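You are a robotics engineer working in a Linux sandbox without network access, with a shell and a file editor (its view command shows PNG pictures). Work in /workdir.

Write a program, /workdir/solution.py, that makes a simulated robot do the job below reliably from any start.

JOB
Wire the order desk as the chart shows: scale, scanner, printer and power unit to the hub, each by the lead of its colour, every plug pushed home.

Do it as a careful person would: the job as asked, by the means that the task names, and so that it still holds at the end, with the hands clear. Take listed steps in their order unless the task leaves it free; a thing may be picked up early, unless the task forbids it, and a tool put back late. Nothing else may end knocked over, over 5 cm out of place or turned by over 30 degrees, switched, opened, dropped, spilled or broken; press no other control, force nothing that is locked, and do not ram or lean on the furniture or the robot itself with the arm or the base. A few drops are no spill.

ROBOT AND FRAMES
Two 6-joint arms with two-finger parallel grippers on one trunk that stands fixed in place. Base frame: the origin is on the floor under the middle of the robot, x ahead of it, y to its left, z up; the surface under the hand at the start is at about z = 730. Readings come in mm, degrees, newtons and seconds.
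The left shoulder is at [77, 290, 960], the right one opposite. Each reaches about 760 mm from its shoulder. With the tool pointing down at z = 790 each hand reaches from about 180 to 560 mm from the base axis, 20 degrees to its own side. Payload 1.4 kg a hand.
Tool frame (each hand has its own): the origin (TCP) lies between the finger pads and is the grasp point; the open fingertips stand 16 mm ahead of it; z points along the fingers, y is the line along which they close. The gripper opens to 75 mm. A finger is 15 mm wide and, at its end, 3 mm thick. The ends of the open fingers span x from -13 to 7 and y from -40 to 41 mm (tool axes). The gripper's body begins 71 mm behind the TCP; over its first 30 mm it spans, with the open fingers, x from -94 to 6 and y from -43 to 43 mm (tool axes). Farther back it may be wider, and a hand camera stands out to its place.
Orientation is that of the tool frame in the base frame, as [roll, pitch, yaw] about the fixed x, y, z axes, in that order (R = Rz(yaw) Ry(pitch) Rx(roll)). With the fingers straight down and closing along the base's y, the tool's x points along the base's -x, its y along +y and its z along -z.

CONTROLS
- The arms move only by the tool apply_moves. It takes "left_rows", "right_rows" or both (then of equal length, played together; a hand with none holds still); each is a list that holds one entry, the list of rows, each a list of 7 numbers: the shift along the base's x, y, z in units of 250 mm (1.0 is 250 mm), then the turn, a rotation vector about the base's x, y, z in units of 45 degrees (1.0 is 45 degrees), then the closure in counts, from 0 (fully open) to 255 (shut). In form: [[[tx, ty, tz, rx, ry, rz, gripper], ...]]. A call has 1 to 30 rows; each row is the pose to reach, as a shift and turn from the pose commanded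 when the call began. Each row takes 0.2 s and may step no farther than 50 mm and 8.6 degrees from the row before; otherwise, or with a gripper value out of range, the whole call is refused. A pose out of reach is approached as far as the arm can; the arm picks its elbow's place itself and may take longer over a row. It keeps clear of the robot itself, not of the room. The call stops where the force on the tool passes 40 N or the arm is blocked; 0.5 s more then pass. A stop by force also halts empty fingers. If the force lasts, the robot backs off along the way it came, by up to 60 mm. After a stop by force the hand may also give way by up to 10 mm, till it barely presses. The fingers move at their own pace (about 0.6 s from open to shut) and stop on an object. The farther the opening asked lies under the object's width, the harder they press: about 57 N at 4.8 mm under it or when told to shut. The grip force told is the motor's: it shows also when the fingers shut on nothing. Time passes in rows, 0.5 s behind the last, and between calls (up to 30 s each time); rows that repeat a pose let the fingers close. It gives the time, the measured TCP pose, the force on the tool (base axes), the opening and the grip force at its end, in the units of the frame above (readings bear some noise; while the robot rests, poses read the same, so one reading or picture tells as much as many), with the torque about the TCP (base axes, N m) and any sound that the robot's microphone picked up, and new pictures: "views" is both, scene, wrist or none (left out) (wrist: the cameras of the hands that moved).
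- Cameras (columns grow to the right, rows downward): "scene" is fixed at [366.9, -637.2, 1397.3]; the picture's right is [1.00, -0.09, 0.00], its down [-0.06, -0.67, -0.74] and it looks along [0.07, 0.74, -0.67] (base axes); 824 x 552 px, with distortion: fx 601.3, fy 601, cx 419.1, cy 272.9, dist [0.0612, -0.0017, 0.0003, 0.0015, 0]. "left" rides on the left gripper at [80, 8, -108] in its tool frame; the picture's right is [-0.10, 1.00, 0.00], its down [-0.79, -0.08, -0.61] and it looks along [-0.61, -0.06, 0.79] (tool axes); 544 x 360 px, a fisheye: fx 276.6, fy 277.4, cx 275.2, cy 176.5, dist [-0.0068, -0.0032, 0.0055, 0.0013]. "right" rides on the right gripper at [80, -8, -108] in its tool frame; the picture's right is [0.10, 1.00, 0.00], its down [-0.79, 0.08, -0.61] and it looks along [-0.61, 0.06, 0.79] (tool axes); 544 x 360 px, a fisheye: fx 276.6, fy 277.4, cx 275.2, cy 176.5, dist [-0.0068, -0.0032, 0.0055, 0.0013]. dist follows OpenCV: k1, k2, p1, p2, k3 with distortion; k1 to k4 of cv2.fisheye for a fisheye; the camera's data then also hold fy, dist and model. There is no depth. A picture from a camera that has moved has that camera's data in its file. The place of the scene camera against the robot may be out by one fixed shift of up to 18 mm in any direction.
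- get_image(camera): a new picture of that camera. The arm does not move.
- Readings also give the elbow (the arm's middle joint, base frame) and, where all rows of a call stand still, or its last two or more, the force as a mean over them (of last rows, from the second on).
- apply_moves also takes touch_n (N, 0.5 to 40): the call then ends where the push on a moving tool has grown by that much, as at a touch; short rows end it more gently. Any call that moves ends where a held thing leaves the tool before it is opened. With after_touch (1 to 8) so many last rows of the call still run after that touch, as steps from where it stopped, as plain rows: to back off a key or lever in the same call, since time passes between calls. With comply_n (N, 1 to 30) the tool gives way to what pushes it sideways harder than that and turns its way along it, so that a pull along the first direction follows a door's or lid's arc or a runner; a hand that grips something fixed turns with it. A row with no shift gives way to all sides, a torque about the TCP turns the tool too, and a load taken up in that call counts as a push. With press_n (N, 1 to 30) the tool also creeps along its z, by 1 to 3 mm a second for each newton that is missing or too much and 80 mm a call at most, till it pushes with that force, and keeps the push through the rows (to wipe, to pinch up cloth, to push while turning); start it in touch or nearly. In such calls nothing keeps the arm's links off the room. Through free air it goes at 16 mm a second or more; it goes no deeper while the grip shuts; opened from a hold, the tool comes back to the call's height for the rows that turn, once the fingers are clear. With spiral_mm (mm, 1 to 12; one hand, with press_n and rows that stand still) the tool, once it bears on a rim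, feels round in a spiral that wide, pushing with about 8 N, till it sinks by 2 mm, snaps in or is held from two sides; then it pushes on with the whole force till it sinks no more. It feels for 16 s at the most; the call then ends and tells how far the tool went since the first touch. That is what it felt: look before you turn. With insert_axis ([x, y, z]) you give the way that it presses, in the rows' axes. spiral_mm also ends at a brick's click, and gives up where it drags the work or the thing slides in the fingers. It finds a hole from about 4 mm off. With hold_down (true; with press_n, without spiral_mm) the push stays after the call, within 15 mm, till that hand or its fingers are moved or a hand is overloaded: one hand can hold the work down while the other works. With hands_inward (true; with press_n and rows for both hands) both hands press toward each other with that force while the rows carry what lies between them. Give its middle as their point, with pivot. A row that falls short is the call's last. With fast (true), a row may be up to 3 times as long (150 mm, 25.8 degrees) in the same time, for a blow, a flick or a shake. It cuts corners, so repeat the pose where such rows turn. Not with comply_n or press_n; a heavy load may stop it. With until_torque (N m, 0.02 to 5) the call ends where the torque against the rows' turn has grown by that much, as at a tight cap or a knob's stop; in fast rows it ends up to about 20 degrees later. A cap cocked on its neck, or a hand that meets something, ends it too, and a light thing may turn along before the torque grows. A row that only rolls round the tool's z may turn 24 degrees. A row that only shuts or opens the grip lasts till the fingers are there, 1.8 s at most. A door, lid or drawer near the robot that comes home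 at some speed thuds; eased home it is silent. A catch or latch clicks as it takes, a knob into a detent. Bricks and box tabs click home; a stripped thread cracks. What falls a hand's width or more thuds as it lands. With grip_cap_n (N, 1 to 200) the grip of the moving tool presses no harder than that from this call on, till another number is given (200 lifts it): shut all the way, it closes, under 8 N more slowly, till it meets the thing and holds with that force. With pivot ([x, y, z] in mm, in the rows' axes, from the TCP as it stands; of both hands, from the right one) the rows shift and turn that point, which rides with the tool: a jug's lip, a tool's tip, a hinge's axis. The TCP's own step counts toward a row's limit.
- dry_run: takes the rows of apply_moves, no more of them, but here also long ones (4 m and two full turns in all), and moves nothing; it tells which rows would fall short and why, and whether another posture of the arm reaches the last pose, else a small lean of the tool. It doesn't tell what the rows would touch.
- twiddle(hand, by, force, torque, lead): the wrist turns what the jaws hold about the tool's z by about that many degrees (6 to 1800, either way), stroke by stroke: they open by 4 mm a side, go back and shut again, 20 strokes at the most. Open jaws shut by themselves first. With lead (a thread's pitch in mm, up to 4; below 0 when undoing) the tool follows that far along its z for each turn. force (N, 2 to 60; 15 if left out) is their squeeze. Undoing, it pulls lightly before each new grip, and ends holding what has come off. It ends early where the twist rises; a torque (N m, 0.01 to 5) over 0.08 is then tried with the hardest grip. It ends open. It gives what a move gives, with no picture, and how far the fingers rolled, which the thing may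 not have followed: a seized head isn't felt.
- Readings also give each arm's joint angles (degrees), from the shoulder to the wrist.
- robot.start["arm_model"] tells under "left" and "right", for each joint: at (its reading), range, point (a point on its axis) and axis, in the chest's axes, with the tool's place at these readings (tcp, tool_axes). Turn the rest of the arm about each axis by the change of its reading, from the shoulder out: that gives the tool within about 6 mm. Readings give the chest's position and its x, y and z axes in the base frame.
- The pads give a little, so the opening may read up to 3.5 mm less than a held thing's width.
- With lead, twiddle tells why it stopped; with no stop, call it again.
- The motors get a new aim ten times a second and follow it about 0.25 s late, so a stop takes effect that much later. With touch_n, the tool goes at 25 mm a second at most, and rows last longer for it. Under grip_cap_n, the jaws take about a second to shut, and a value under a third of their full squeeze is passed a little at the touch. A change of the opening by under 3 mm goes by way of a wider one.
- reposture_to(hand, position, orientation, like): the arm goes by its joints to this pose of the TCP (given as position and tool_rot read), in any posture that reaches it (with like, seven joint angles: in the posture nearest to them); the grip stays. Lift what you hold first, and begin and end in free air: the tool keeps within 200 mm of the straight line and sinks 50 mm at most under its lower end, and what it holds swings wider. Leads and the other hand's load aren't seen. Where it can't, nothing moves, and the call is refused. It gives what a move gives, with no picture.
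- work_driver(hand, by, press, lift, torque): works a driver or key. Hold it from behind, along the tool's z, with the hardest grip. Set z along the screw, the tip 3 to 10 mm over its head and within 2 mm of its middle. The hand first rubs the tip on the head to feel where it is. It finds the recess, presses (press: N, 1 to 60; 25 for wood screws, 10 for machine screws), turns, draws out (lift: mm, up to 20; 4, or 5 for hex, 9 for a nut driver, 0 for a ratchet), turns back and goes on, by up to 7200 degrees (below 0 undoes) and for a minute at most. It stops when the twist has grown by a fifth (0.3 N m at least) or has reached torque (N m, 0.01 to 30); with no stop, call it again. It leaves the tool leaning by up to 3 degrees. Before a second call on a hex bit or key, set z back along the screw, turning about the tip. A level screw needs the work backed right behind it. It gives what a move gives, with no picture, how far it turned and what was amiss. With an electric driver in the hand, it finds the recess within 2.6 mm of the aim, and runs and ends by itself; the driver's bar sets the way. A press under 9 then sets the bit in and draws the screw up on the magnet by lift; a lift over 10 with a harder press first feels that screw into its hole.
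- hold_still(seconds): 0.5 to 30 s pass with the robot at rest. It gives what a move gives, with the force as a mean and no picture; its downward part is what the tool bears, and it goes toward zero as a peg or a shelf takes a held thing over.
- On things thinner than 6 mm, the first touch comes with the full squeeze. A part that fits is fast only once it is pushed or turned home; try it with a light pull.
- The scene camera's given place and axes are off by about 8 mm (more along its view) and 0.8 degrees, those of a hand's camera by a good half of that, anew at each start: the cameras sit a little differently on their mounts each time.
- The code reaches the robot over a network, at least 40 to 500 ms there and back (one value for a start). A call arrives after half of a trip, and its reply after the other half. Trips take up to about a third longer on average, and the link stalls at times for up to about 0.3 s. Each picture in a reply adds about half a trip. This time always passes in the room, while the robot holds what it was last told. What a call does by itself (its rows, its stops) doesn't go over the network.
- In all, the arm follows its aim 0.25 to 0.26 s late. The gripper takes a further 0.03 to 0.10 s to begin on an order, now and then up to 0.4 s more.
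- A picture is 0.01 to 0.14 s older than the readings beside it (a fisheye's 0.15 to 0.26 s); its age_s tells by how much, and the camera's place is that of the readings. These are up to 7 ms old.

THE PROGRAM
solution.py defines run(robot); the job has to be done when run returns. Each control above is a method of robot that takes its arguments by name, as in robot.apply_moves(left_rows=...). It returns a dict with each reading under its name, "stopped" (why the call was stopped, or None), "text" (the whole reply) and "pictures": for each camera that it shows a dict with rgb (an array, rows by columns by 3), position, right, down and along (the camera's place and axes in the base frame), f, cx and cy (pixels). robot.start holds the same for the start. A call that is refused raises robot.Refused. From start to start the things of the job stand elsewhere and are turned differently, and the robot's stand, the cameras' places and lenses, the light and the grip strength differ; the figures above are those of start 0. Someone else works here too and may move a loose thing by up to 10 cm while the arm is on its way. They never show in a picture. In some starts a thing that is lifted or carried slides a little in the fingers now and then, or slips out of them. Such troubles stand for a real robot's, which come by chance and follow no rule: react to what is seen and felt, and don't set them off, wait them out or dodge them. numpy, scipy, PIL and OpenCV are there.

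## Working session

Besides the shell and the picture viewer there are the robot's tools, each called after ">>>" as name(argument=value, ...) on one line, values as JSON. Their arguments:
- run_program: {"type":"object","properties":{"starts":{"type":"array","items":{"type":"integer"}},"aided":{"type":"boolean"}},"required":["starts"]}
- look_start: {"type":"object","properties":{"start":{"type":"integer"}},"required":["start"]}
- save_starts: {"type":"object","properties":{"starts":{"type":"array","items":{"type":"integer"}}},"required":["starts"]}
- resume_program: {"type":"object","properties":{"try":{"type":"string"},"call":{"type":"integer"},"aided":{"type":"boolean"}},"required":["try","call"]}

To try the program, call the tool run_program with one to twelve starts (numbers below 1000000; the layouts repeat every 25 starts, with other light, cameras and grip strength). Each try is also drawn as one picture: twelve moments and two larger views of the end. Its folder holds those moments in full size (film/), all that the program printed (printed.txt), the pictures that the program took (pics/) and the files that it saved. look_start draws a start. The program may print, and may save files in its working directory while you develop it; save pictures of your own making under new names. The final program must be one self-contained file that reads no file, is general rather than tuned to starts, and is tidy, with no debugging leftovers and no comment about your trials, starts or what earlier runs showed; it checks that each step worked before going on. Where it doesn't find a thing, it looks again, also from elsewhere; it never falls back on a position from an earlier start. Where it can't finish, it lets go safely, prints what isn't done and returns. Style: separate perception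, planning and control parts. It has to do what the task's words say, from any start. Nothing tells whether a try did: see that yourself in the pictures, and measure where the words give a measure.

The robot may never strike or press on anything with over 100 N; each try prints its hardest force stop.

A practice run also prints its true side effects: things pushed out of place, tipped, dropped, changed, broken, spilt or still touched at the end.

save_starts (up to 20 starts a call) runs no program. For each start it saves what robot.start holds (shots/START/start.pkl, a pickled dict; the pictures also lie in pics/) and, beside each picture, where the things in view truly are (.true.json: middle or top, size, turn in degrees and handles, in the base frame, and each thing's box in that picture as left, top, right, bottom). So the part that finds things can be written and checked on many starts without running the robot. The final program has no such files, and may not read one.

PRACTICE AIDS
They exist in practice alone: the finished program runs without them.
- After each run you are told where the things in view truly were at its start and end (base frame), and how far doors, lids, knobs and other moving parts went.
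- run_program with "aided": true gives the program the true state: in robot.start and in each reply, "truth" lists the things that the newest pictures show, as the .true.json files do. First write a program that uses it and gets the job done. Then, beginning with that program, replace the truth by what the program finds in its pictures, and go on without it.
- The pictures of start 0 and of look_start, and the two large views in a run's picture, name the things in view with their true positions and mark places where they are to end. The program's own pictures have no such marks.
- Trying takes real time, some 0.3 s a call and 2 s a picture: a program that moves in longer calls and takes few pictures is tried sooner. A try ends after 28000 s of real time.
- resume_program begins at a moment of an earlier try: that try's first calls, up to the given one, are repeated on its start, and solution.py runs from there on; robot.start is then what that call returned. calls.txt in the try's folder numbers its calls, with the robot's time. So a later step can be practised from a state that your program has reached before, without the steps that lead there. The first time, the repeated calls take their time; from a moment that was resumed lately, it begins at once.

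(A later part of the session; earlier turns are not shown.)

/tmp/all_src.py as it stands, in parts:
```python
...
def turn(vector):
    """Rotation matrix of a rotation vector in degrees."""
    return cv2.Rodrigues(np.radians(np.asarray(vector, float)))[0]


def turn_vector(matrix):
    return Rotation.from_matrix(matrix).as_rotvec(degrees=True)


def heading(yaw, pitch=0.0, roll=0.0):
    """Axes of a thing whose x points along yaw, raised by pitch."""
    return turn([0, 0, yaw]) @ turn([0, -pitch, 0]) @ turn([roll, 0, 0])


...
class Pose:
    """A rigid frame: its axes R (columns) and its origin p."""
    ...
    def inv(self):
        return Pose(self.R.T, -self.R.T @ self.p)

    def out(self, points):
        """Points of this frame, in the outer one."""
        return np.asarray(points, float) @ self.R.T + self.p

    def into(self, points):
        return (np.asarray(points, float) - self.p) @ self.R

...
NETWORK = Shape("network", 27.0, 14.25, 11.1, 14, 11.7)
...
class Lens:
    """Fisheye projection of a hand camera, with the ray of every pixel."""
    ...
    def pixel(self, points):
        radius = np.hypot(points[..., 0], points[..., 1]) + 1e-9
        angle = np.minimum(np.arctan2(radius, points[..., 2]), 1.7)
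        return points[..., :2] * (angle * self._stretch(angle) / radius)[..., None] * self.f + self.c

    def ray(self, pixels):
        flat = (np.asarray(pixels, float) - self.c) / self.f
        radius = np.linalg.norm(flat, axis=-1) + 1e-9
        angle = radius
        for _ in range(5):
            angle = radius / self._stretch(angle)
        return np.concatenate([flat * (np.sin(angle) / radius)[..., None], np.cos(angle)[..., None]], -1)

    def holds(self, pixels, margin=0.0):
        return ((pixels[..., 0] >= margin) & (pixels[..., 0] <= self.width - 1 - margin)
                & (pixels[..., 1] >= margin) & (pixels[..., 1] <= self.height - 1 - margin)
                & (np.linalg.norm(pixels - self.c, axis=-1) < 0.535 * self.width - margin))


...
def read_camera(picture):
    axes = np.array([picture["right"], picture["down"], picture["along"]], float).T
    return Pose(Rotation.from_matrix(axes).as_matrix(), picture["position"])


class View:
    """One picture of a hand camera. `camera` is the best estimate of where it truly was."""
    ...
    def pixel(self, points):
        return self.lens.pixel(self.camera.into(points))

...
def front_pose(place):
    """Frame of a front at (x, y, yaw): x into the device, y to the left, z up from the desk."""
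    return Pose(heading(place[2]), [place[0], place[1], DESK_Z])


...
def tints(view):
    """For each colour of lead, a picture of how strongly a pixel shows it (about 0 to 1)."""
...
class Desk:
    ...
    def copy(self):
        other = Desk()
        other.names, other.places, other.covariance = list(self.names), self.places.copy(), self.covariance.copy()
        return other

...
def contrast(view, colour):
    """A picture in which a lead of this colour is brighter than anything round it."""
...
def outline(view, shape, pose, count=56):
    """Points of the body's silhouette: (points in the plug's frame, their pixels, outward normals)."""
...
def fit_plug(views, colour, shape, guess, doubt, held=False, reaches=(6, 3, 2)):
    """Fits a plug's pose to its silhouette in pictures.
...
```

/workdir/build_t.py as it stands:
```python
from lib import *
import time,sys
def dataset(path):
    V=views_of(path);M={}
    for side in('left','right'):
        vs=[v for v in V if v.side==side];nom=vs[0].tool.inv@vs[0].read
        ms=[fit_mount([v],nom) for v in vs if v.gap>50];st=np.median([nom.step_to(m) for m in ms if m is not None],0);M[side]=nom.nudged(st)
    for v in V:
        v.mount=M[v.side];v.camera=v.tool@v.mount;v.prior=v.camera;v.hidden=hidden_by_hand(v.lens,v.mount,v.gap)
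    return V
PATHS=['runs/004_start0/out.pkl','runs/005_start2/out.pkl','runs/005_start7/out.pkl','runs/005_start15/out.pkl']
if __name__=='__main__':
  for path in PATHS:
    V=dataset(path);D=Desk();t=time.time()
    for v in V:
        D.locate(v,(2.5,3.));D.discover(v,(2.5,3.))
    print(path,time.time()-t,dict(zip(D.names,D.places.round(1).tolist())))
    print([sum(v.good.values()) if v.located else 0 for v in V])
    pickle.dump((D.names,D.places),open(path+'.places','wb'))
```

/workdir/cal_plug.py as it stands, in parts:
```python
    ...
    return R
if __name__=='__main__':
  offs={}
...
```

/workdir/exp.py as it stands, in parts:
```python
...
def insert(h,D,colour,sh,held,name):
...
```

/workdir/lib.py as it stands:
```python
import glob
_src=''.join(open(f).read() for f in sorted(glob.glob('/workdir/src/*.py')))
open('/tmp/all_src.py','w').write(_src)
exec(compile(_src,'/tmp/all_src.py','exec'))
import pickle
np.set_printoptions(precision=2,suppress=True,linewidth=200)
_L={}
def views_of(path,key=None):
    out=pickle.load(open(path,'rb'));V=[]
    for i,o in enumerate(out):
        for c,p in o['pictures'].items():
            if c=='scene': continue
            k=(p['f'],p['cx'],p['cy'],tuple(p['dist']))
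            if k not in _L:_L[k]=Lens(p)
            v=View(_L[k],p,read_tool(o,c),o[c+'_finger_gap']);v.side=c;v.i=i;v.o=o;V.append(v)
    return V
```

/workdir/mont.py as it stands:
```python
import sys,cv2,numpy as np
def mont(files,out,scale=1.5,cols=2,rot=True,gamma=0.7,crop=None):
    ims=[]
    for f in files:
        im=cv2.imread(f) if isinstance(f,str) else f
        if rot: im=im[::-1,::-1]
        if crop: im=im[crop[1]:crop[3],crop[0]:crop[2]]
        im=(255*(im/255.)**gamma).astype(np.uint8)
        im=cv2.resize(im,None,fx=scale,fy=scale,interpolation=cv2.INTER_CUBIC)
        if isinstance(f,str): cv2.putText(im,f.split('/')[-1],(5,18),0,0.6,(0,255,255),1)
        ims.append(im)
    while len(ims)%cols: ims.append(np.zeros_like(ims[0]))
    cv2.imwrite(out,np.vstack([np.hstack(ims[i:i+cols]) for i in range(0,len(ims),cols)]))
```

```bash
cd /workdir; grep -v '^  #.*\[\]$' runs/010_start0/log.txt | grep -v get_image
```

```text
left False [0. 0. 0. 0. 0. 0.]
left {'hub': 34, 'scanner': 10, 'scale': 19} [-0.51  0.02  0.06 -0.08 -0.07  0.69] 2
right {'scanner': 3, 'power': 5, 'scale': 2} [-1.47  0.46  1.7   3.49 -1.07 -0.67]
right {'hub': 18, 'power': 9} [-0.75  1.99  1.64  5.84  0.3  -1.16] 2
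['bank', 'scale'] [[536.77  50.56   0.23]
 [588.97 261.07  13.8 ]]
===== red USB-A hub
{'hub': 13, 'scanner': 13, 'power': 9, 'scale': 9} [ 1.13  0.24 -3.21  0.28  4.06 -2.53]
plug [440.7   91.17 735.32] yaw -13.0 pitch 0.0 roll -0.0 0.9583333333333334
down [-0.35  0.48  0.36]
in grip [439.15  91.18 735.69] yaw -13.2 pitch -0.1 roll -0.0 0.9791666666666666 gap 15.5
held [-5.14 -0.18 20.47] [-8.31  0.   22.16] [0.01 0.48 0.12]
   check {'hub': 27, 'scanner': 12, 'power': 9, 'printer': 13, 'scale': 22} err [ 1.08  0.72 -2.92 -0.1   4.71 -2.46] slip [-0.95 -0.04  0.33] [ 0.09 -0.54 -0.15] share 0.94
   TIP [-47.11  -1.02  -2.85] shoulder [-57.11  -0.94  -2.8 ] yaw -0.4 pitch -0.3 roll -0.1
   check {'hub': 31, 'scanner': 13, 'power': 9, 'printer': 5, 'scale': 15} err [ 0.99  0.81 -3.11 -0.9   4.01 -2.18] slip [ 0.42 -0.25 -0.08] [-0.01 -0.17 -0.55] share 0.98
   TIP [-7.76  0.62 -1.92] shoulder [-17.76   0.73  -1.9 ] yaw -0.6 pitch -0.1 roll 0.1
peck [-2.32  0.62 -1.  ] [-6.6  2.7  4.7]
   back [-6.1   0.19 -1.11]
peck [-2.14  0.96 -0.34] [-2.9  0.8  2.7]
   back [-5.42 -0.17 -1.96]
peck [-2.22  0.28 -1.19] [-4.9  1.3  2.7]
   back [-6.48 -0.31 -2.4 ]
peck [-0.96  0.05  1.14] [-4.5  0.2  3.1]
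   back [-3.77 -2.31  2.03]
peck [-1.26  0.    1.25] [-3.9  1.   2.4]
   back [-2.83 -1.93  1.88]
peck [-0.66  0.04  1.05] [-4.   0.1  2.8]
   back [-1.65 -1.88  1.77]
peck [-0.84  0.06  1.29] [-3.5  0.   2.3]
   back [-1.85 -2.58  1.98]
peck [-0.67 -0.3   1.14] [-3.5  1.5  2.2]
   back [-1.85 -2.78  1.68]
peck [-0.64 -0.2   1.19] [-3.5  0.7  2.7]
   back [-1.69 -2.64  1.78]
peck [-0.71 -0.35  1.05] [-5.1  0.9  2.8]
   back [-1.67 -2.67  1.77]
   check {'hub': 33, 'scanner': 13, 'power': 9, 'printer': 2, 'scale': 17} err [ 1.11  0.84 -2.95 -0.05  5.6  -2.76] slip [ 0.06  0.14 -0.17] [1.   1.71 0.24] share 0.90
   TIP [-0.61 -0.41  0.71] shoulder [-10.61  -0.48   0.86] yaw 0.4 pitch -0.8 roll 0.6
push 1 [0.33 1.6  0.99] yaw -0.1 pitch -0.2 roll 0.1 [-3.2  0.1  2.2]
push 2 [0.75 1.38 1.13] yaw 0.2 pitch -0.1 roll 0.4 [-4.8  1.4  2.2]
push 3 [1.25 1.78 1.44] yaw 0.2 pitch -0.1 roll 0.4 [-5.4  0.5  0.9]
push 4 [1.93 2.38 1.99] yaw 0.0 pitch -0.2 roll 0.4 [-3.4 -0.6  0.9]
push 5 [2.85 1.72 2.14] yaw 0.3 pitch -0.0 roll 0.3 [-3.7 -0.2  0.9]
push 6 [3.73 2.37 1.99] yaw 0.2 pitch -0.2 roll 0.4 [-8.1  0.7  1.1]
push 7 [4.26 2.31 2.24] yaw 0.3 pitch -0.1 roll 0.4 [-9.2  1.4  2.1]
push 8 [4.26 2.61 2.33] yaw 0.3 pitch -0.1 roll 0.4 [-9.4  1.6  0.9]
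push 10 [5.8  2.85 2.73] yaw 0.4 pitch 0.1 roll 0.4 [-11.    0.7   2.5]
  #52 t=78 l 3 {} [519.2, 115.6, 787.6] F [-13.3, 2.2, -1.0] gap 15.5 ['heard: snap']
push 12 [10.12  3.01  3.61] yaw 0.6 pitch 0.8 roll 0.5 [-13.3   2.2  -1. ]
push 14 [10.76  3.61  3.47] yaw 0.2 pitch 0.4 roll 0.7 [-17.2   2.1   3.4]
push 16 [11.6   3.71  3.93] yaw 0.3 pitch 0.1 roll 0.7 [-18.7   1.9   0.5]
   check {'hub': 33, 'scanner': 13, 'power': 9, 'printer': 1, 'scale': 15} err [ 1.11  1.69 -3.68 -4.49  2.26 -5.09] slip [-0.02  0.28 -0.  ] [0.63 1.41 0.61] share 0.90
   TIP [ 6.19 -0.34  0.95] shoulder [-3.81 -0.35  1.32] yaw 0.1 pitch -2.1 roll 1.3
relaxed [ 2.68 -1.74 -1.69] [ 0.  -0.9  1.9]
   check {'hub': 34, 'scanner': 13, 'power': 9, 'printer': 2, 'scale': 14} err [ 1.02  0.93 -3.16 -0.9   3.6  -2.59] slip [ 0.05  0.1  -0.04] [0.52 1.48 0.24] share 0.92
   TIP [ 6.23 -0.58  0.87] shoulder [-3.76 -0.49  1.26] yaw -0.5 pitch -2.2 roll 1.3
['bank', 'scale', 'printer'] [[ 536.72   49.75    0.27]
 [ 588.8   259.78   14.17]
 [ 553.6  -173.51   -5.86]]
===== blue network printer
{'hub': 11, 'power': 9, 'printer': 10} [-1.14  1.86  1.46  3.13 -0.81 -2.89]
plug [ 449.43 -285.85  736.44] yaw -9.8 pitch -0.1 roll -0.1 0.9795918367346939
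down [ 0.08 -0.65  0.8 ]
in grip [ 447.59 -288.01  736.76] yaw -11.8 pitch -0.3 roll -0.1 0.5208333333333334 gap 14.1
held [-4.6  -0.96 20.29] [-8.94  0.   21.45] [ 0.04  0.39 -1.97]
   check {'hub': 32, 'power': 9, 'printer': 6} err [-1.84  1.88  1.24  2.99 -4.87 -4.  ] slip [0.08 0.15 2.05] [ 0.04 -1.97  0.63] share 0.75
   TIP [-46.76  -4.18  -1.09] shoulder [-60.75  -4.35  -1.55] yaw 0.7 pitch 1.9 roll -0.6
   check {'hub': 18, 'power': 9, 'printer': 9} err [-1.68  1.93  1.55  1.97 -2.48 -4.14] slip [-0.12  0.01 -0.33] [ 0.14  0.96 -0.04] share 0.62
   TIP [-8.12  0.52 -1.76] shoulder [-22.12   0.36  -1.46] yaw 0.6 pitch -1.2 roll 0.2
peck [-0.66 -1.13 -2.08] [-2.1 -0.7  1.3]
   back [-5.97  1.3   0.17]
peck [-0.22 -0.72 -2.13] [-1.6  0.3  2. ]
   back [-4.7  -0.33  1.34]
peck [ 0.94 -1.15 -0.06] [-1.7  0.8  0.1]
   back [-4.62 -0.12  0.14]
peck [-0.31 -0.74 -1.93] [-2.   0.6  2.1]
   back [-3.9  -0.05  0.59]
peck [ 0.64 -0.67 -0.13] [-1.9 -0.4 -0.5]
   back [-3.91  1.92  2.09]
peck [ 0.9  -0.79 -0.33] [-2.4 -0.4  0.5]
   back [-3.77 -0.33 -0.41]
peck [-0.98  0.37 -2.  ] [-4.2 -0.7  0.6]
   back [-4.97  1.31  1.04]
peck [-0.95  1.17 -1.64] [-2.4 -1.   0.8]
   back [-4.62  1.04  3.59]
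peck [-0.95  0.32 -1.54] [-1.7  0.7  0. ]
   back [-3.19  0.85  3.89]
peck [-0.18 -0.81  0.61] [-0.7  0.7 -0.6]
   back [-3.9   0.02  2.89]
   check {'hub': 13, 'power': 9, 'printer': 9} err [-1.73  2.05  1.29  2.48 -4.39 -4.65] slip [-1.39  0.21  0.72] [-0.33 -4.34  0.42] share 0.65
   TIP [-4.63 -1.84  4.1 ] shoulder [-18.6   -1.9    3.12] yaw 0.2 pitch 4.0 roll -0.7
push 1 [-0.51 -1.19  0.58] yaw -0.3 pitch 0.2 roll -0.1 [-1.7 -0.4  0.6]
push 2 [ 2.25 -3.18 -0.03] yaw -0.3 pitch -0.2 roll -0.2 [-1.3 -0.4 -0.3]
push 3 [ 4.3  -3.25  0.38] yaw -0.4 pitch -0.0 roll -0.4 [-0.8  0.  -0.7]
push 4 [ 7.07 -3.59  0.14] yaw -0.4 pitch 0.1 roll -0.6 [-4.4  0.   2. ]
push 5 [ 7.95 -3.94  0.28] yaw -0.5 pitch -0.2 roll -0.6 [-7.8  0.5  1.3]
push 6 [ 8.87 -3.99  0.63] yaw -0.6 pitch -0.1 roll -0.7 [-7.1  0.1  1.3]
push 7 [ 9.68 -4.2   0.98] yaw -0.5 pitch -0.2 roll -0.8 [-9.  -0.7  3. ]
push 8 [ 9.93 -4.57  1.08] yaw -0.5 pitch -0.2 roll -0.9 [-9.6 -0.2  1.7]
push 10 [11.08 -4.66  1.25] yaw -0.7 pitch 0.1 roll -0.7 [-13.1  -0.7   1.6]
  #104 t=154 r 3 {} [535.3, -171.1, 787.1] F [-12.5, 1.3, 0.8] gap 13.7 ['heard: snap']
push 12 [15.04 -5.17  2.26] yaw -0.7 pitch 0.5 roll -0.7 [-12.5   1.3   0.8]
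push 14 [16.01 -5.47  2.34] yaw -0.7 pitch 0.1 roll -0.7 [-18.1  -0.9   0.9]
  #106 t=157 r 3 {} [532.9, -169.4, 785.3] F [0.2, 0.7, -0.8] gap 13.7 ['stops so far: 1', 'stopped in row 3 (right hand): the arm was blocked; the commanded pose is now the measured one']
push 16 [12.21 -3.66 -0.3 ] yaw -0.4 pitch -0.9 roll -0.8 [ 0.2  0.7 -0.8]
   check {'hub': 8, 'power': 9, 'printer': 9} err [-1.66  1.97  1.59  1.89 -2.07 -4.54] slip [ 0.2   0.26 -1.43] [-0.63  3.69  0.21] share 0.53
   TIP [11.47 -0.75 -2.48] shoulder [-2.49 -0.77 -1.38] yaw 0.1 pitch -4.5 roll -1.3
  #108 t=160 r 6 {} [532.8, -169.0, 785.2] F [-1.1, 0.0, 0.4] gap 13.7 ['stops so far: 1']
relaxed [11.28 -0.85 -0.14] [-1.1  0.   0.4]
   check {'hub': 8, 'power': 9, 'printer': 9} err [-1.68  1.99  1.57  1.95 -2.42 -4.54] slip [ 0.16  0.29 -0.95] [-0.61  2.65  0.28] share 0.56
   TIP [11.42 -0.7  -1.75] shoulder [-2.55 -0.73 -0.95] yaw 0.1 pitch -3.3 roll -1.2
  #110 t=162 r 1 {} [534.7, -169.2, 786.1] F [0.0, 0.6, 0.8] gap 28.9 ['stops so far: 1']
  #111 t=162 r 1 {} [511.8, -171.4, 818.5] F [-1.5, -1.1, 0.1] gap 28.9 ['stops so far: 1']
  #113 t=165 r 7 {} [339.4, -297.5, 904.0] F [0.5, 0.3, 0.0] gap 28.9 ['stops so far: 1']
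['bank', 'scale', 'printer'] [[ 536.91   49.85    0.33]
 [ 588.7   260.05   14.26]
 [ 554.34 -173.13   -6.49]]
```

```bash
cd /workdir; python3 - <<'E'
import sys;sys.path.insert(0,'/workdir')
from mont import *
import glob
f=sorted(glob.glob('/workdir/runs/010_start0/pics/*.png'));print([x.split('/')[-1] for x in f])
g=[x for x in f if int(x.split('/')[-1][:3])>0]
l=[x for x in g if 'left' in x];r=[x for x in g if 'right' in x]
mont(l[4:10]+r[4:10],'/workdir/v/a.png',3.2,4,crop=(210,150,330,250))
mont([l[10],r[10],l[3],r[3]],'/workdir/v/b.png',1.4,2)
E
```

```text
['000_left.png', '000_right.png', '000_scene.png', '001_left.png', '003_left.png', '006_left.png', '007_right.png', '009_right.png', '012_right.png', '014_left.png', '019_left.png', '023_left.png', '025_left.png', '052_left.png', '068_left.png', '070_left.png', '074_left.png', '076_left.png', '079_right.png', '083_right.png', '087_right.png', '089_right.png', '116_right.png', '131_right.png', '133_right.png', '137_right.png', '139_right.png']
```

View /workdir/v/a.png

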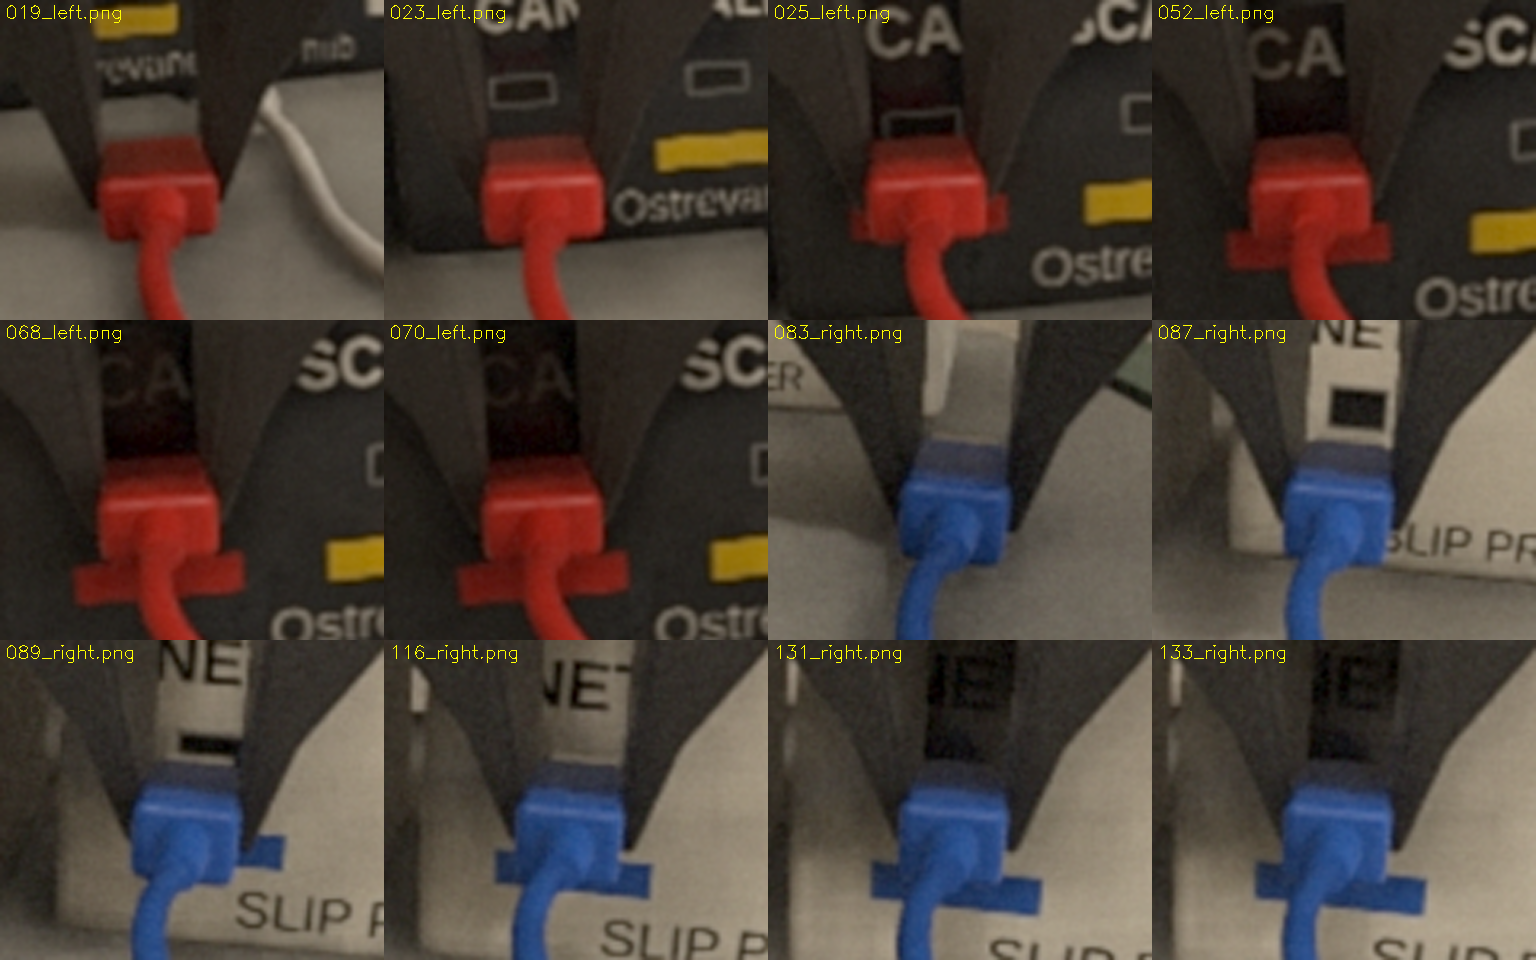

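View /workdir/v/b.png

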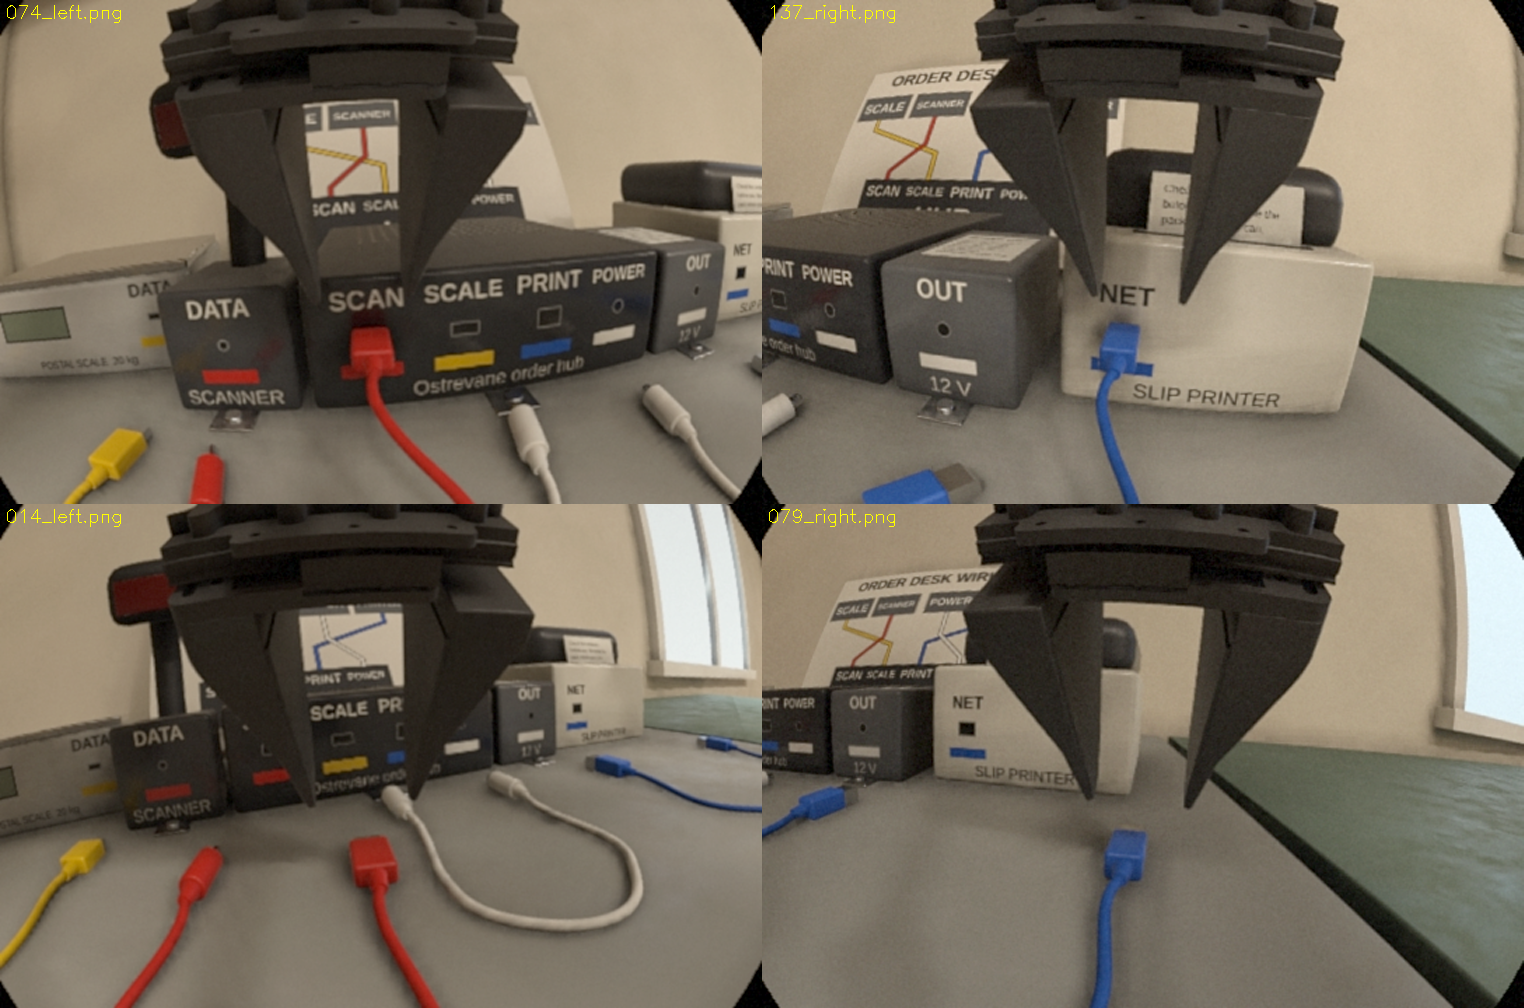

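```bash
cd /workdir; cat runs/010_start0/pics/083_right.json; cat >> lib.py <<'E'
import json,os
def load_view(f,gap=15):
    p=json.load(open(f[:-4]+'.json'));p=p.get('camera',p);p['rgb']=cv2.imread(f)[:,:,::-1].copy()
    k=(p['f'],p['cx'],p['cy'],tuple(p['dist']))
    if k not in _L:_L[k]=Lens(p)
    cam=read_camera(p);side='left' if 'left' in f else 'right'
    v=View(_L[k],p,cam,gap);v.side=side;return v
def zoom(v,centre,half=(40,34),k=6,img=None):
    c=np.round(centre).astype(int);a=c-half;im=(v.rgb if img is None else img)
    M=np.array([[k,0,-a[0]*k],[0,k,-a[1]*k]],float)
    im=cv2.warpAffine(np.clip(im,0,255).astype(np.uint8),M,(2*half[0]*k,2*half[1]*k),flags=cv2.INTER_CUBIC)
    if im.ndim==2: im=np.dstack([im]*3)
    return im[:,:,::-1].copy(),(lambda px:tuple(np.round((np.asarray(px)-a)*k).astype(int)))
E
cat > inh.py <<'E'
from lib import *
from mont import mont
DOWN=np.diag([-1.,1,-1]);ims=[]
for f in('083','087','089','116'):
    v=load_view(f'runs/010_start0/pics/{f}_right.png');sh=NETWORK
    if f=='083':
        c=v.camera;yaw=-9.8;R=turn([-1.14,1.86,1.46]);
        Rc=R@c.R;ray=v.lens.ray([543-267,359-206]);Rp=Rc.T@heading(yaw)
        g=Pose(Rp,ray*128+Rp[:,0]*27)
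    P,share=fit_plug([v],'blue',sh,v.camera@g,[.5,.5,.5,3,3,3],held=True,reaches=(4,2,2));print(share,(g.inv@v.camera.inv@P).p,turn_vector((g.inv@v.camera.inv@P).R))
    tints(v);r,gg,b=np.moveaxis(v.balanced,-1,0)
    for img in(None,contrast(v,'blue')*300+60,(b-r)/(b+r+.1)*400+60):
        im,z=zoom(v,v.pixel(P.out([-15,0,0])),(32,28),6,img)
        for p in outline(v,sh,P)[1]: cv2.circle(im,z(p),1,(0,255,0),-1)
        for p in v.pixel(P.out([[14,5.8,4],[14,-5.8,4],[-27,6,5.5],[-27,-6,5.5]])): cv2.circle(im,z(p),2,(0,0,255),-1)
        ims.append(im)
mont([ims[3*i+j] for j in range(3) for i in range(4)],'v/a.png',1,4)
E
python3 inh.py
```

```text
{"position": [296.0, -264.8, 772.9], "right": [0.1248, 0.9913, -0.0435], "down": [0.1509, 0.0244, 0.9883], "along": [0.9807, -0.1298, -0.1466], "f": 276.6, "cx": 275.2, "cy": 176.5, "fy": 277.4, "dist": [-0.0068, -0.0032, 0.0055, 0.0013], "model": "fisheye", "age_s": 0.18}0.8979591836734694 [-8.82 -0.58 -0.2 ] [ 0.36 -0.52  0.71]
0.7142857142857143 [-8.67 -1.06 -0.5 ] [ 0.23 -0.49 -0.49]
0.673469387755102 [-7.99 -0.84 -0.95] [ 0.3  -0.09 -0.1 ]
0.6530612244897959 [-8.85 -0.64 -0.71] [ 0.08 -0.55  0.17]
```

View /workdir/v/a.png

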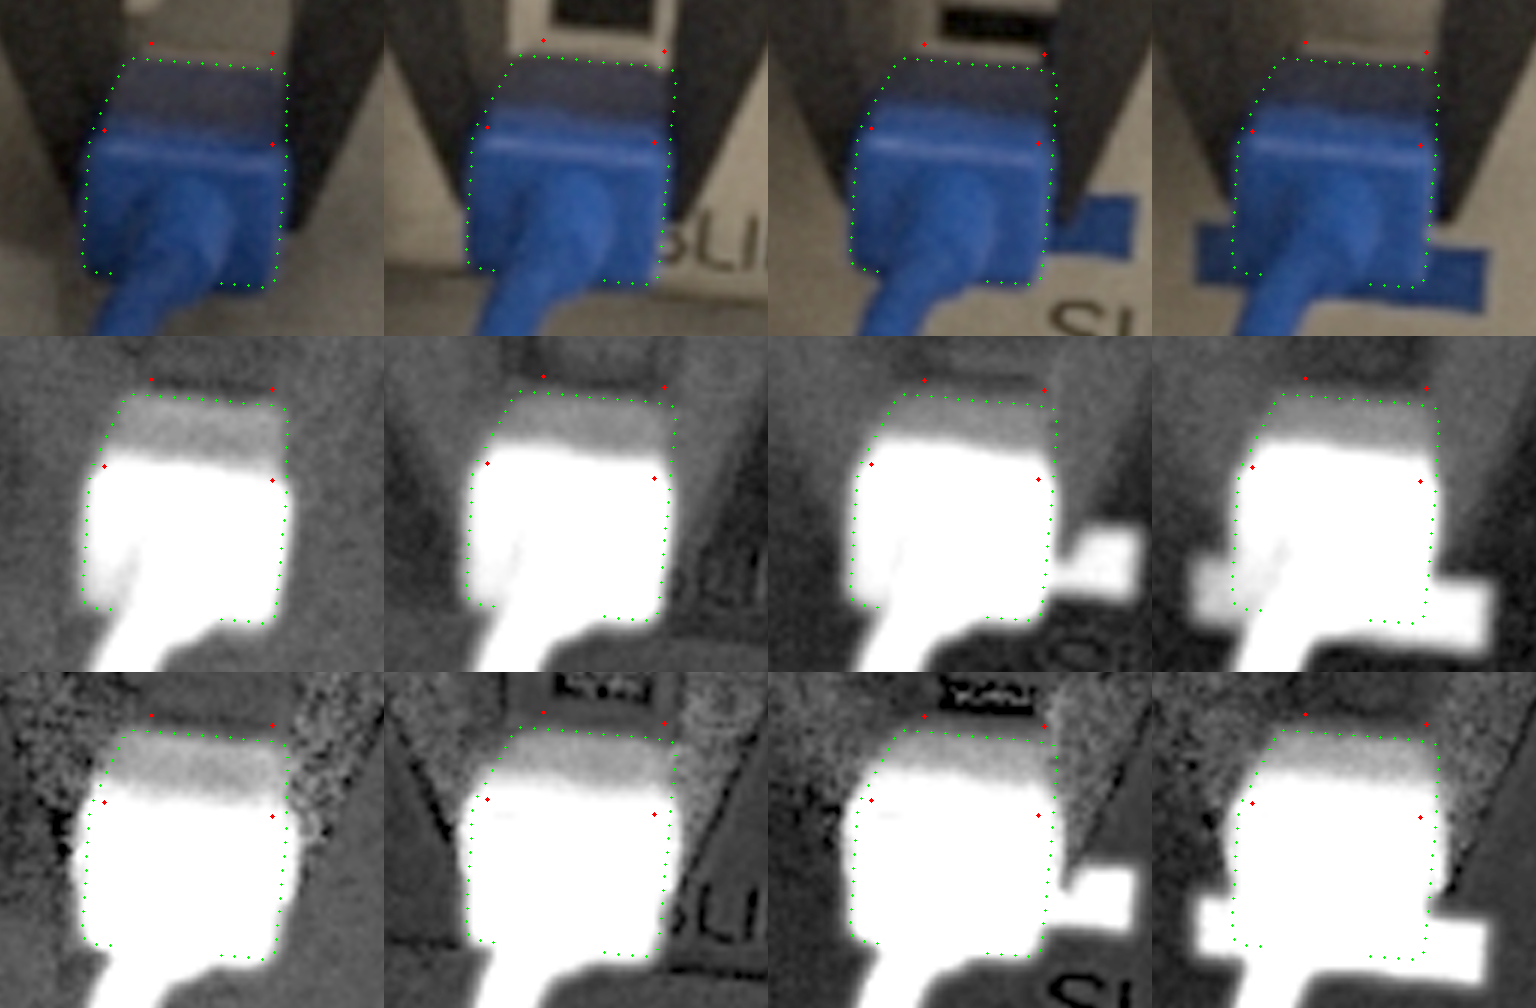

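```bash
cd /workdir; cat > top.py <<'E'
from lib import *
from mont import mont
import sys
def top_scene(f,k=0.8,z=735):
    p=json.load(open(f[:-4]+'.json'));im=cv2.imread(f)
    X,Y=np.meshgrid(np.arange(640,200,-1/k),np.arange(500,-480,-1/k),indexing='ij')
    c=read_camera(p);Pc=c.into(np.stack([X,Y,np.full_like(X,z)],-1)).reshape(-1,3)
    u=Pc[:,:2]/Pc[:,2:];r2=(u**2).sum(1,keepdims=True);d=p['dist'];u=u*(1+d[0]*r2+d[1]*r2*r2)
    px=(u*[p['f'],p['fy']]+[p['cx'],p['cy']]).reshape(X.shape+(2,)).astype(np.float32)
    return cv2.remap(im,px,None,cv2.INTER_CUBIC)
if __name__=='__main__':
    ims=[]
    for s in map(int,sys.argv[1:]):
        im=top_scene(f'shots/{s}/pics/000_scene.png',0.66);cv2.putText(im,str(s),(5,25),0,1,(0,255,255),2);ims.append(im)
    mont(ims,'v/a.png',1,3,rot=False)
E
python3 top.py 1 3 4 7 9 10 11 12 17 18 20 23
```

```text
(no output)
```

View /workdir/v/a.png

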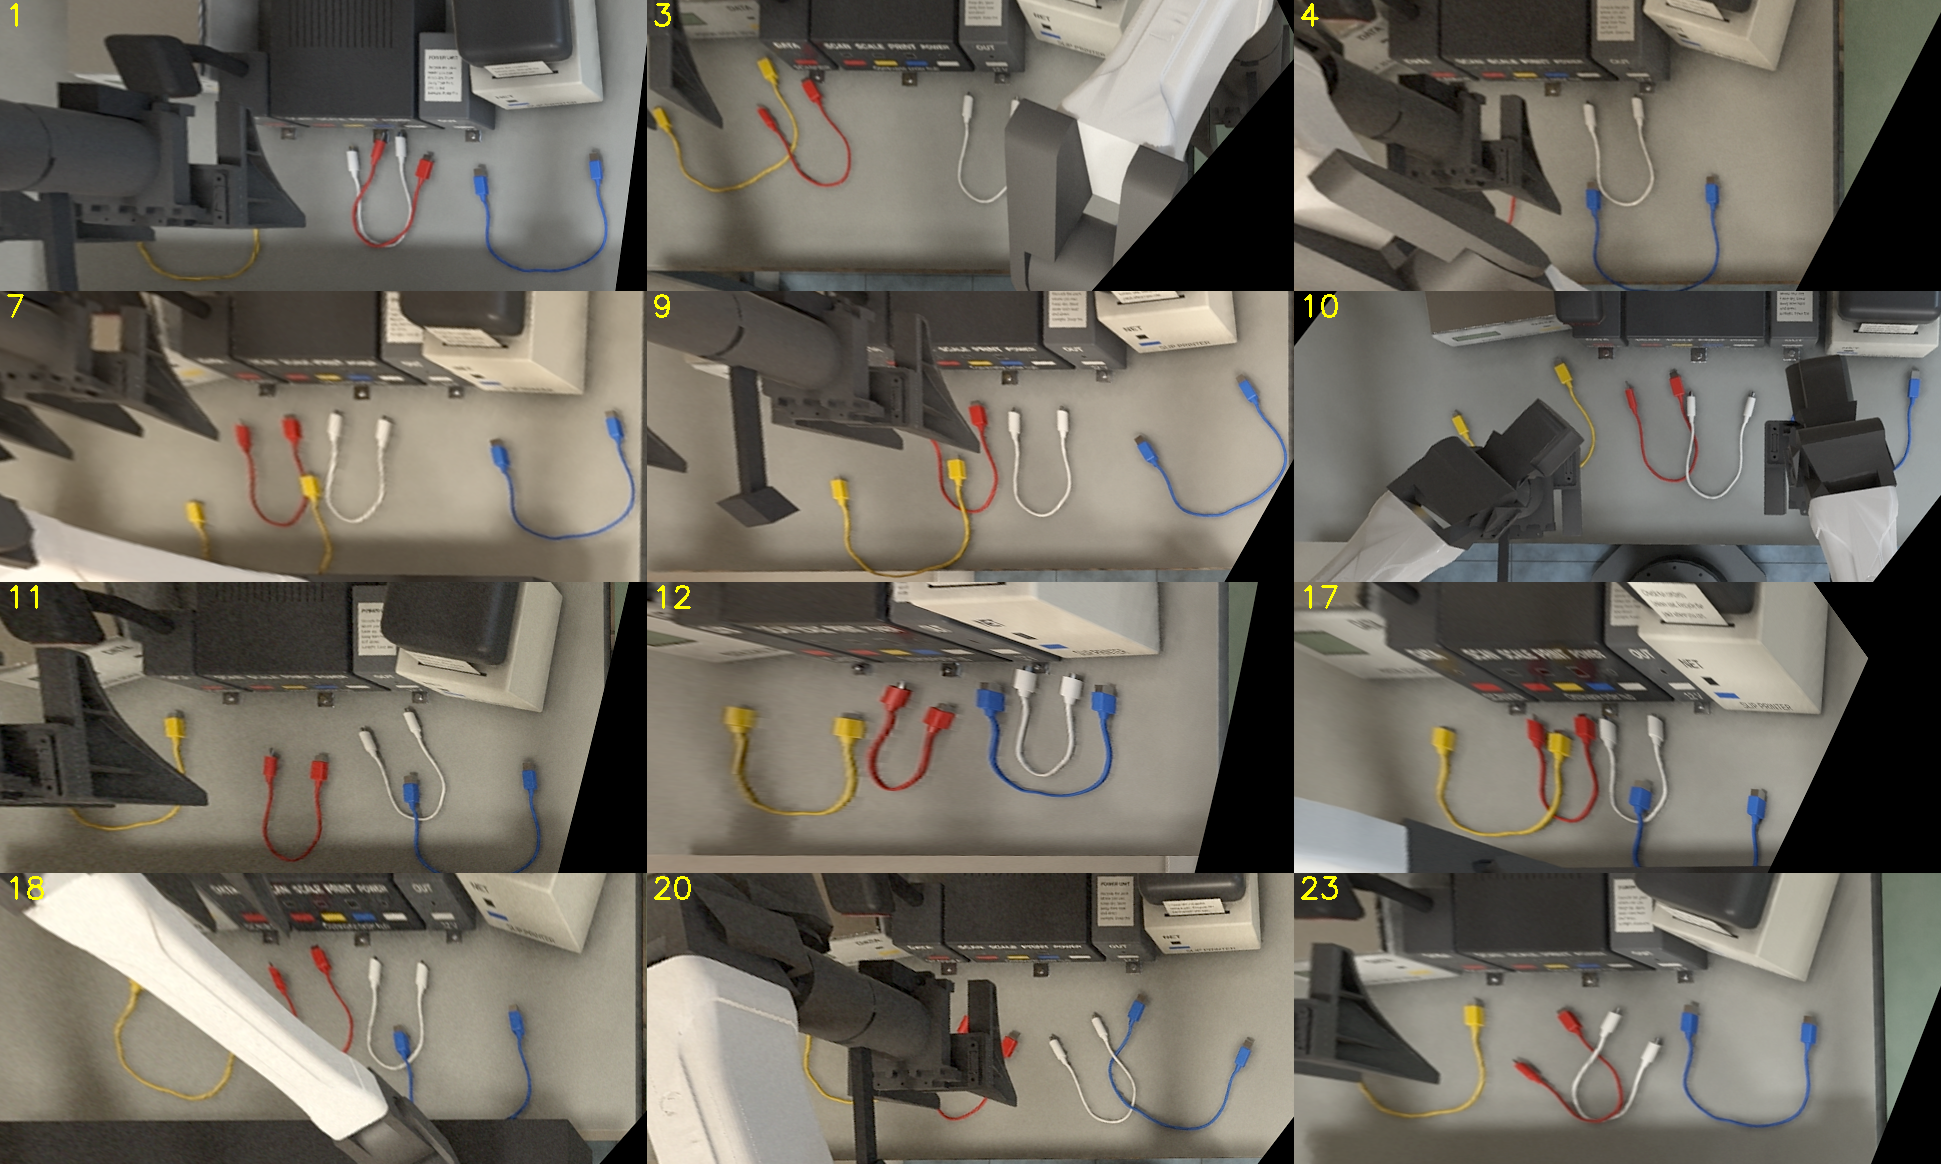

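```bash
cd /workdir; cat > head.py <<'E'
from build_t import *
from mont import mont
ims=[];keep=[]
for path in PATHS[:3]:
    names,places,locs=pickle.load(open(path+'.loc','rb'));V={(v.i,v.side):v for v in dataset(path)}
    B=front_pose(places[names.index('bank')])
    for i,side,R,p in locs:
        v=V[i,side];v.camera=Pose(R,p);c=v.pixel(B.out([20,141,150]))
        if v.lens.holds(c,25) and v.hidden[int(c[1])-15:int(c[1])+15,int(c[0])-15:int(c[0])+15].mean()<0.35:
            keep.append((B.inv@v.camera,v,B))
keep.sort(key=lambda k:k[0].p[1])
for k in keep: print(k[0].p.round(0),end=' ')
pickle.dump([(c.R,c.p,v.rgb.astype(np.uint8),dict(f=v.lens.f[0],fy=v.lens.f[1],cx=v.lens.c[0],cy=v.lens.c[1],dist=v.lens.k)) for c,v,B in keep],open('headviews.pkl','wb'))
E
python3 head.py; cat > head2.py <<'E'
from lib import *
from mont import mont
import sys,itertools
H=pickle.load(open('headviews.pkl','rb'));ims=[]
def box(c,h,pitch=0):
    P=Pose(heading(0,pitch),c);pts=np.array(list(itertools.product([-1,1],repeat=3)));return P.out(pts*h),[(i,j) for i in range(8) for j in range(i) if abs(pts[i]-pts[j]).sum()==2]
boxes=eval(sys.argv[1])
for i in np.linspace(0,len(H)-1,8).astype(int):
    R,p,rgb,l=H[i];l['rgb']=rgb;l.update(right=R[:,0],down=R[:,1],along=R[:,2],position=p);v=View(Lens(l),l,None,0)
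    im,z=zoom(v,v.pixel([20,141,120]),(64,80),3)
    for b in boxes:
        pts,ed=box(*b)
        for a,c in ed: cv2.line(im,z(v.pixel(pts[a])),z(v.pixel(pts[c])),(0,255,0),1)
    ims.append(im);print(p.round(0))
mont(ims,'v/a.png',1,4,gamma=0.6)
E
python3 head2.py "[([45,141,34],[45,30,34]),([25,141,160],[30,30,20],15)]"
```

```text
[-160. -297.  103.] [-295. -271.  182.] [-309. -266.  184.] [-296. -260.  294.] [-291. -204.  292.] [-216. -199.   78.] [-229. -191.   79.] [-215. -157.  106.] [-227. -150.  106.] [-206. -137.   78.] [-220. -130.   78.] [-221.  -93.   81.] [-191.   -6.   88.] [-178.   53.  105.] [-224.  108.   92.] [-180.  273.   95.] [-145.  277.   87.] [-150.  282.   96.] [-187.  307.   76.] [-156.  331.   99.] [-187.  333.   72.] [-298.  383.  296.] [-292.  448.  296.] [-160. -297.  103.]
[-296. -260.  294.]
[-229. -191.   79.]
[-206. -137.   78.]
[-191.   -6.   88.]
[-180.  273.   95.]
[-187.  307.   76.]
[-292.  448.  296.]
```

View /workdir/v/a.png

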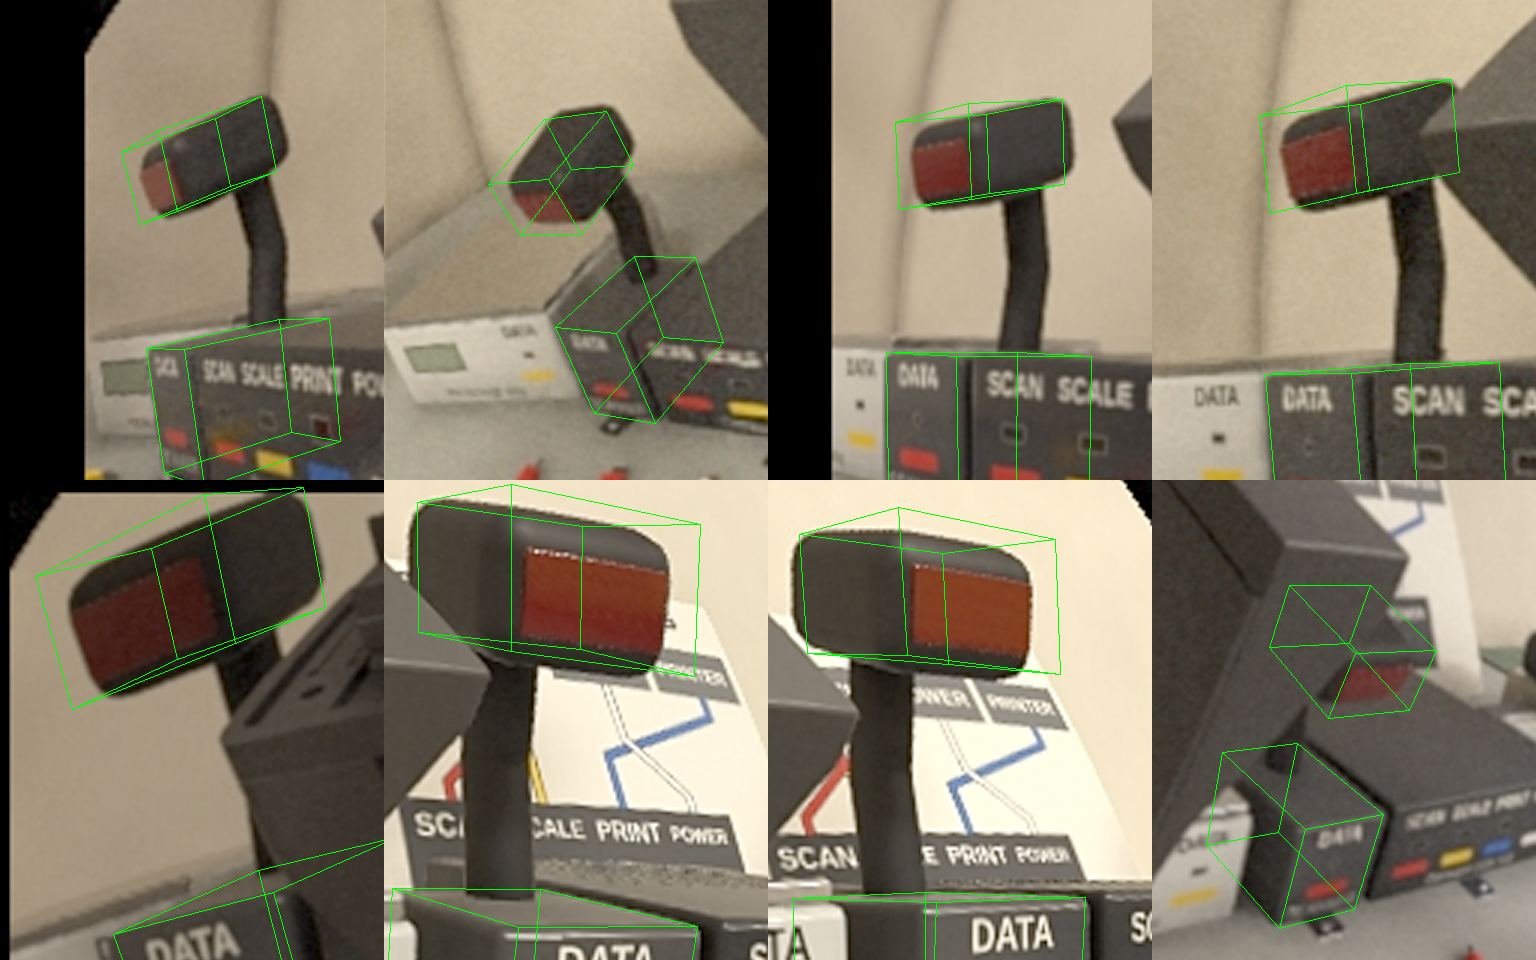

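```bash
cd /workdir; python3 head2.py "[([45,141,34],[45,30,34]),([33,141,159],[32,28,19],20),([55,141,105],[13,11,38])]"; cp v/a.png v/b.png; python3 - <<'E'
import sys;sys.path.insert(0,'/workdir')
from mont import *
import glob
f=sorted(glob.glob('/workdir/runs/010_start0/film/*'));print(f)
E
```

```text
[-160. -297.  103.]
[-296. -260.  294.]
[-229. -191.   79.]
[-206. -137.   78.]
[-191.   -6.   88.]
[-180.  273.   95.]
[-187.  307.   76.]
[-292.  448.  296.]
['/workdir/runs/010_start0/film/00_0s.png', '/workdir/runs/010_start0/film/01_12s.png', '/workdir/runs/010_start0/film/02_28s.png', '/workdir/runs/010_start0/film/03_41s.png', '/workdir/runs/010_start0/film/04_55s.png', '/workdir/runs/010_start0/film/05_74s.png', '/workdir/runs/010_start0/film/06_85s.png', '/workdir/runs/010_start0/film/07_104s.png', '/workdir/runs/010_start0/film/08_117s.png', '/workdir/runs/010_start0/film/09_131s.png', '/workdir/runs/010_start0/film/10_154s.png', '/workdir/runs/010_start0/film/11_166s.png']
```

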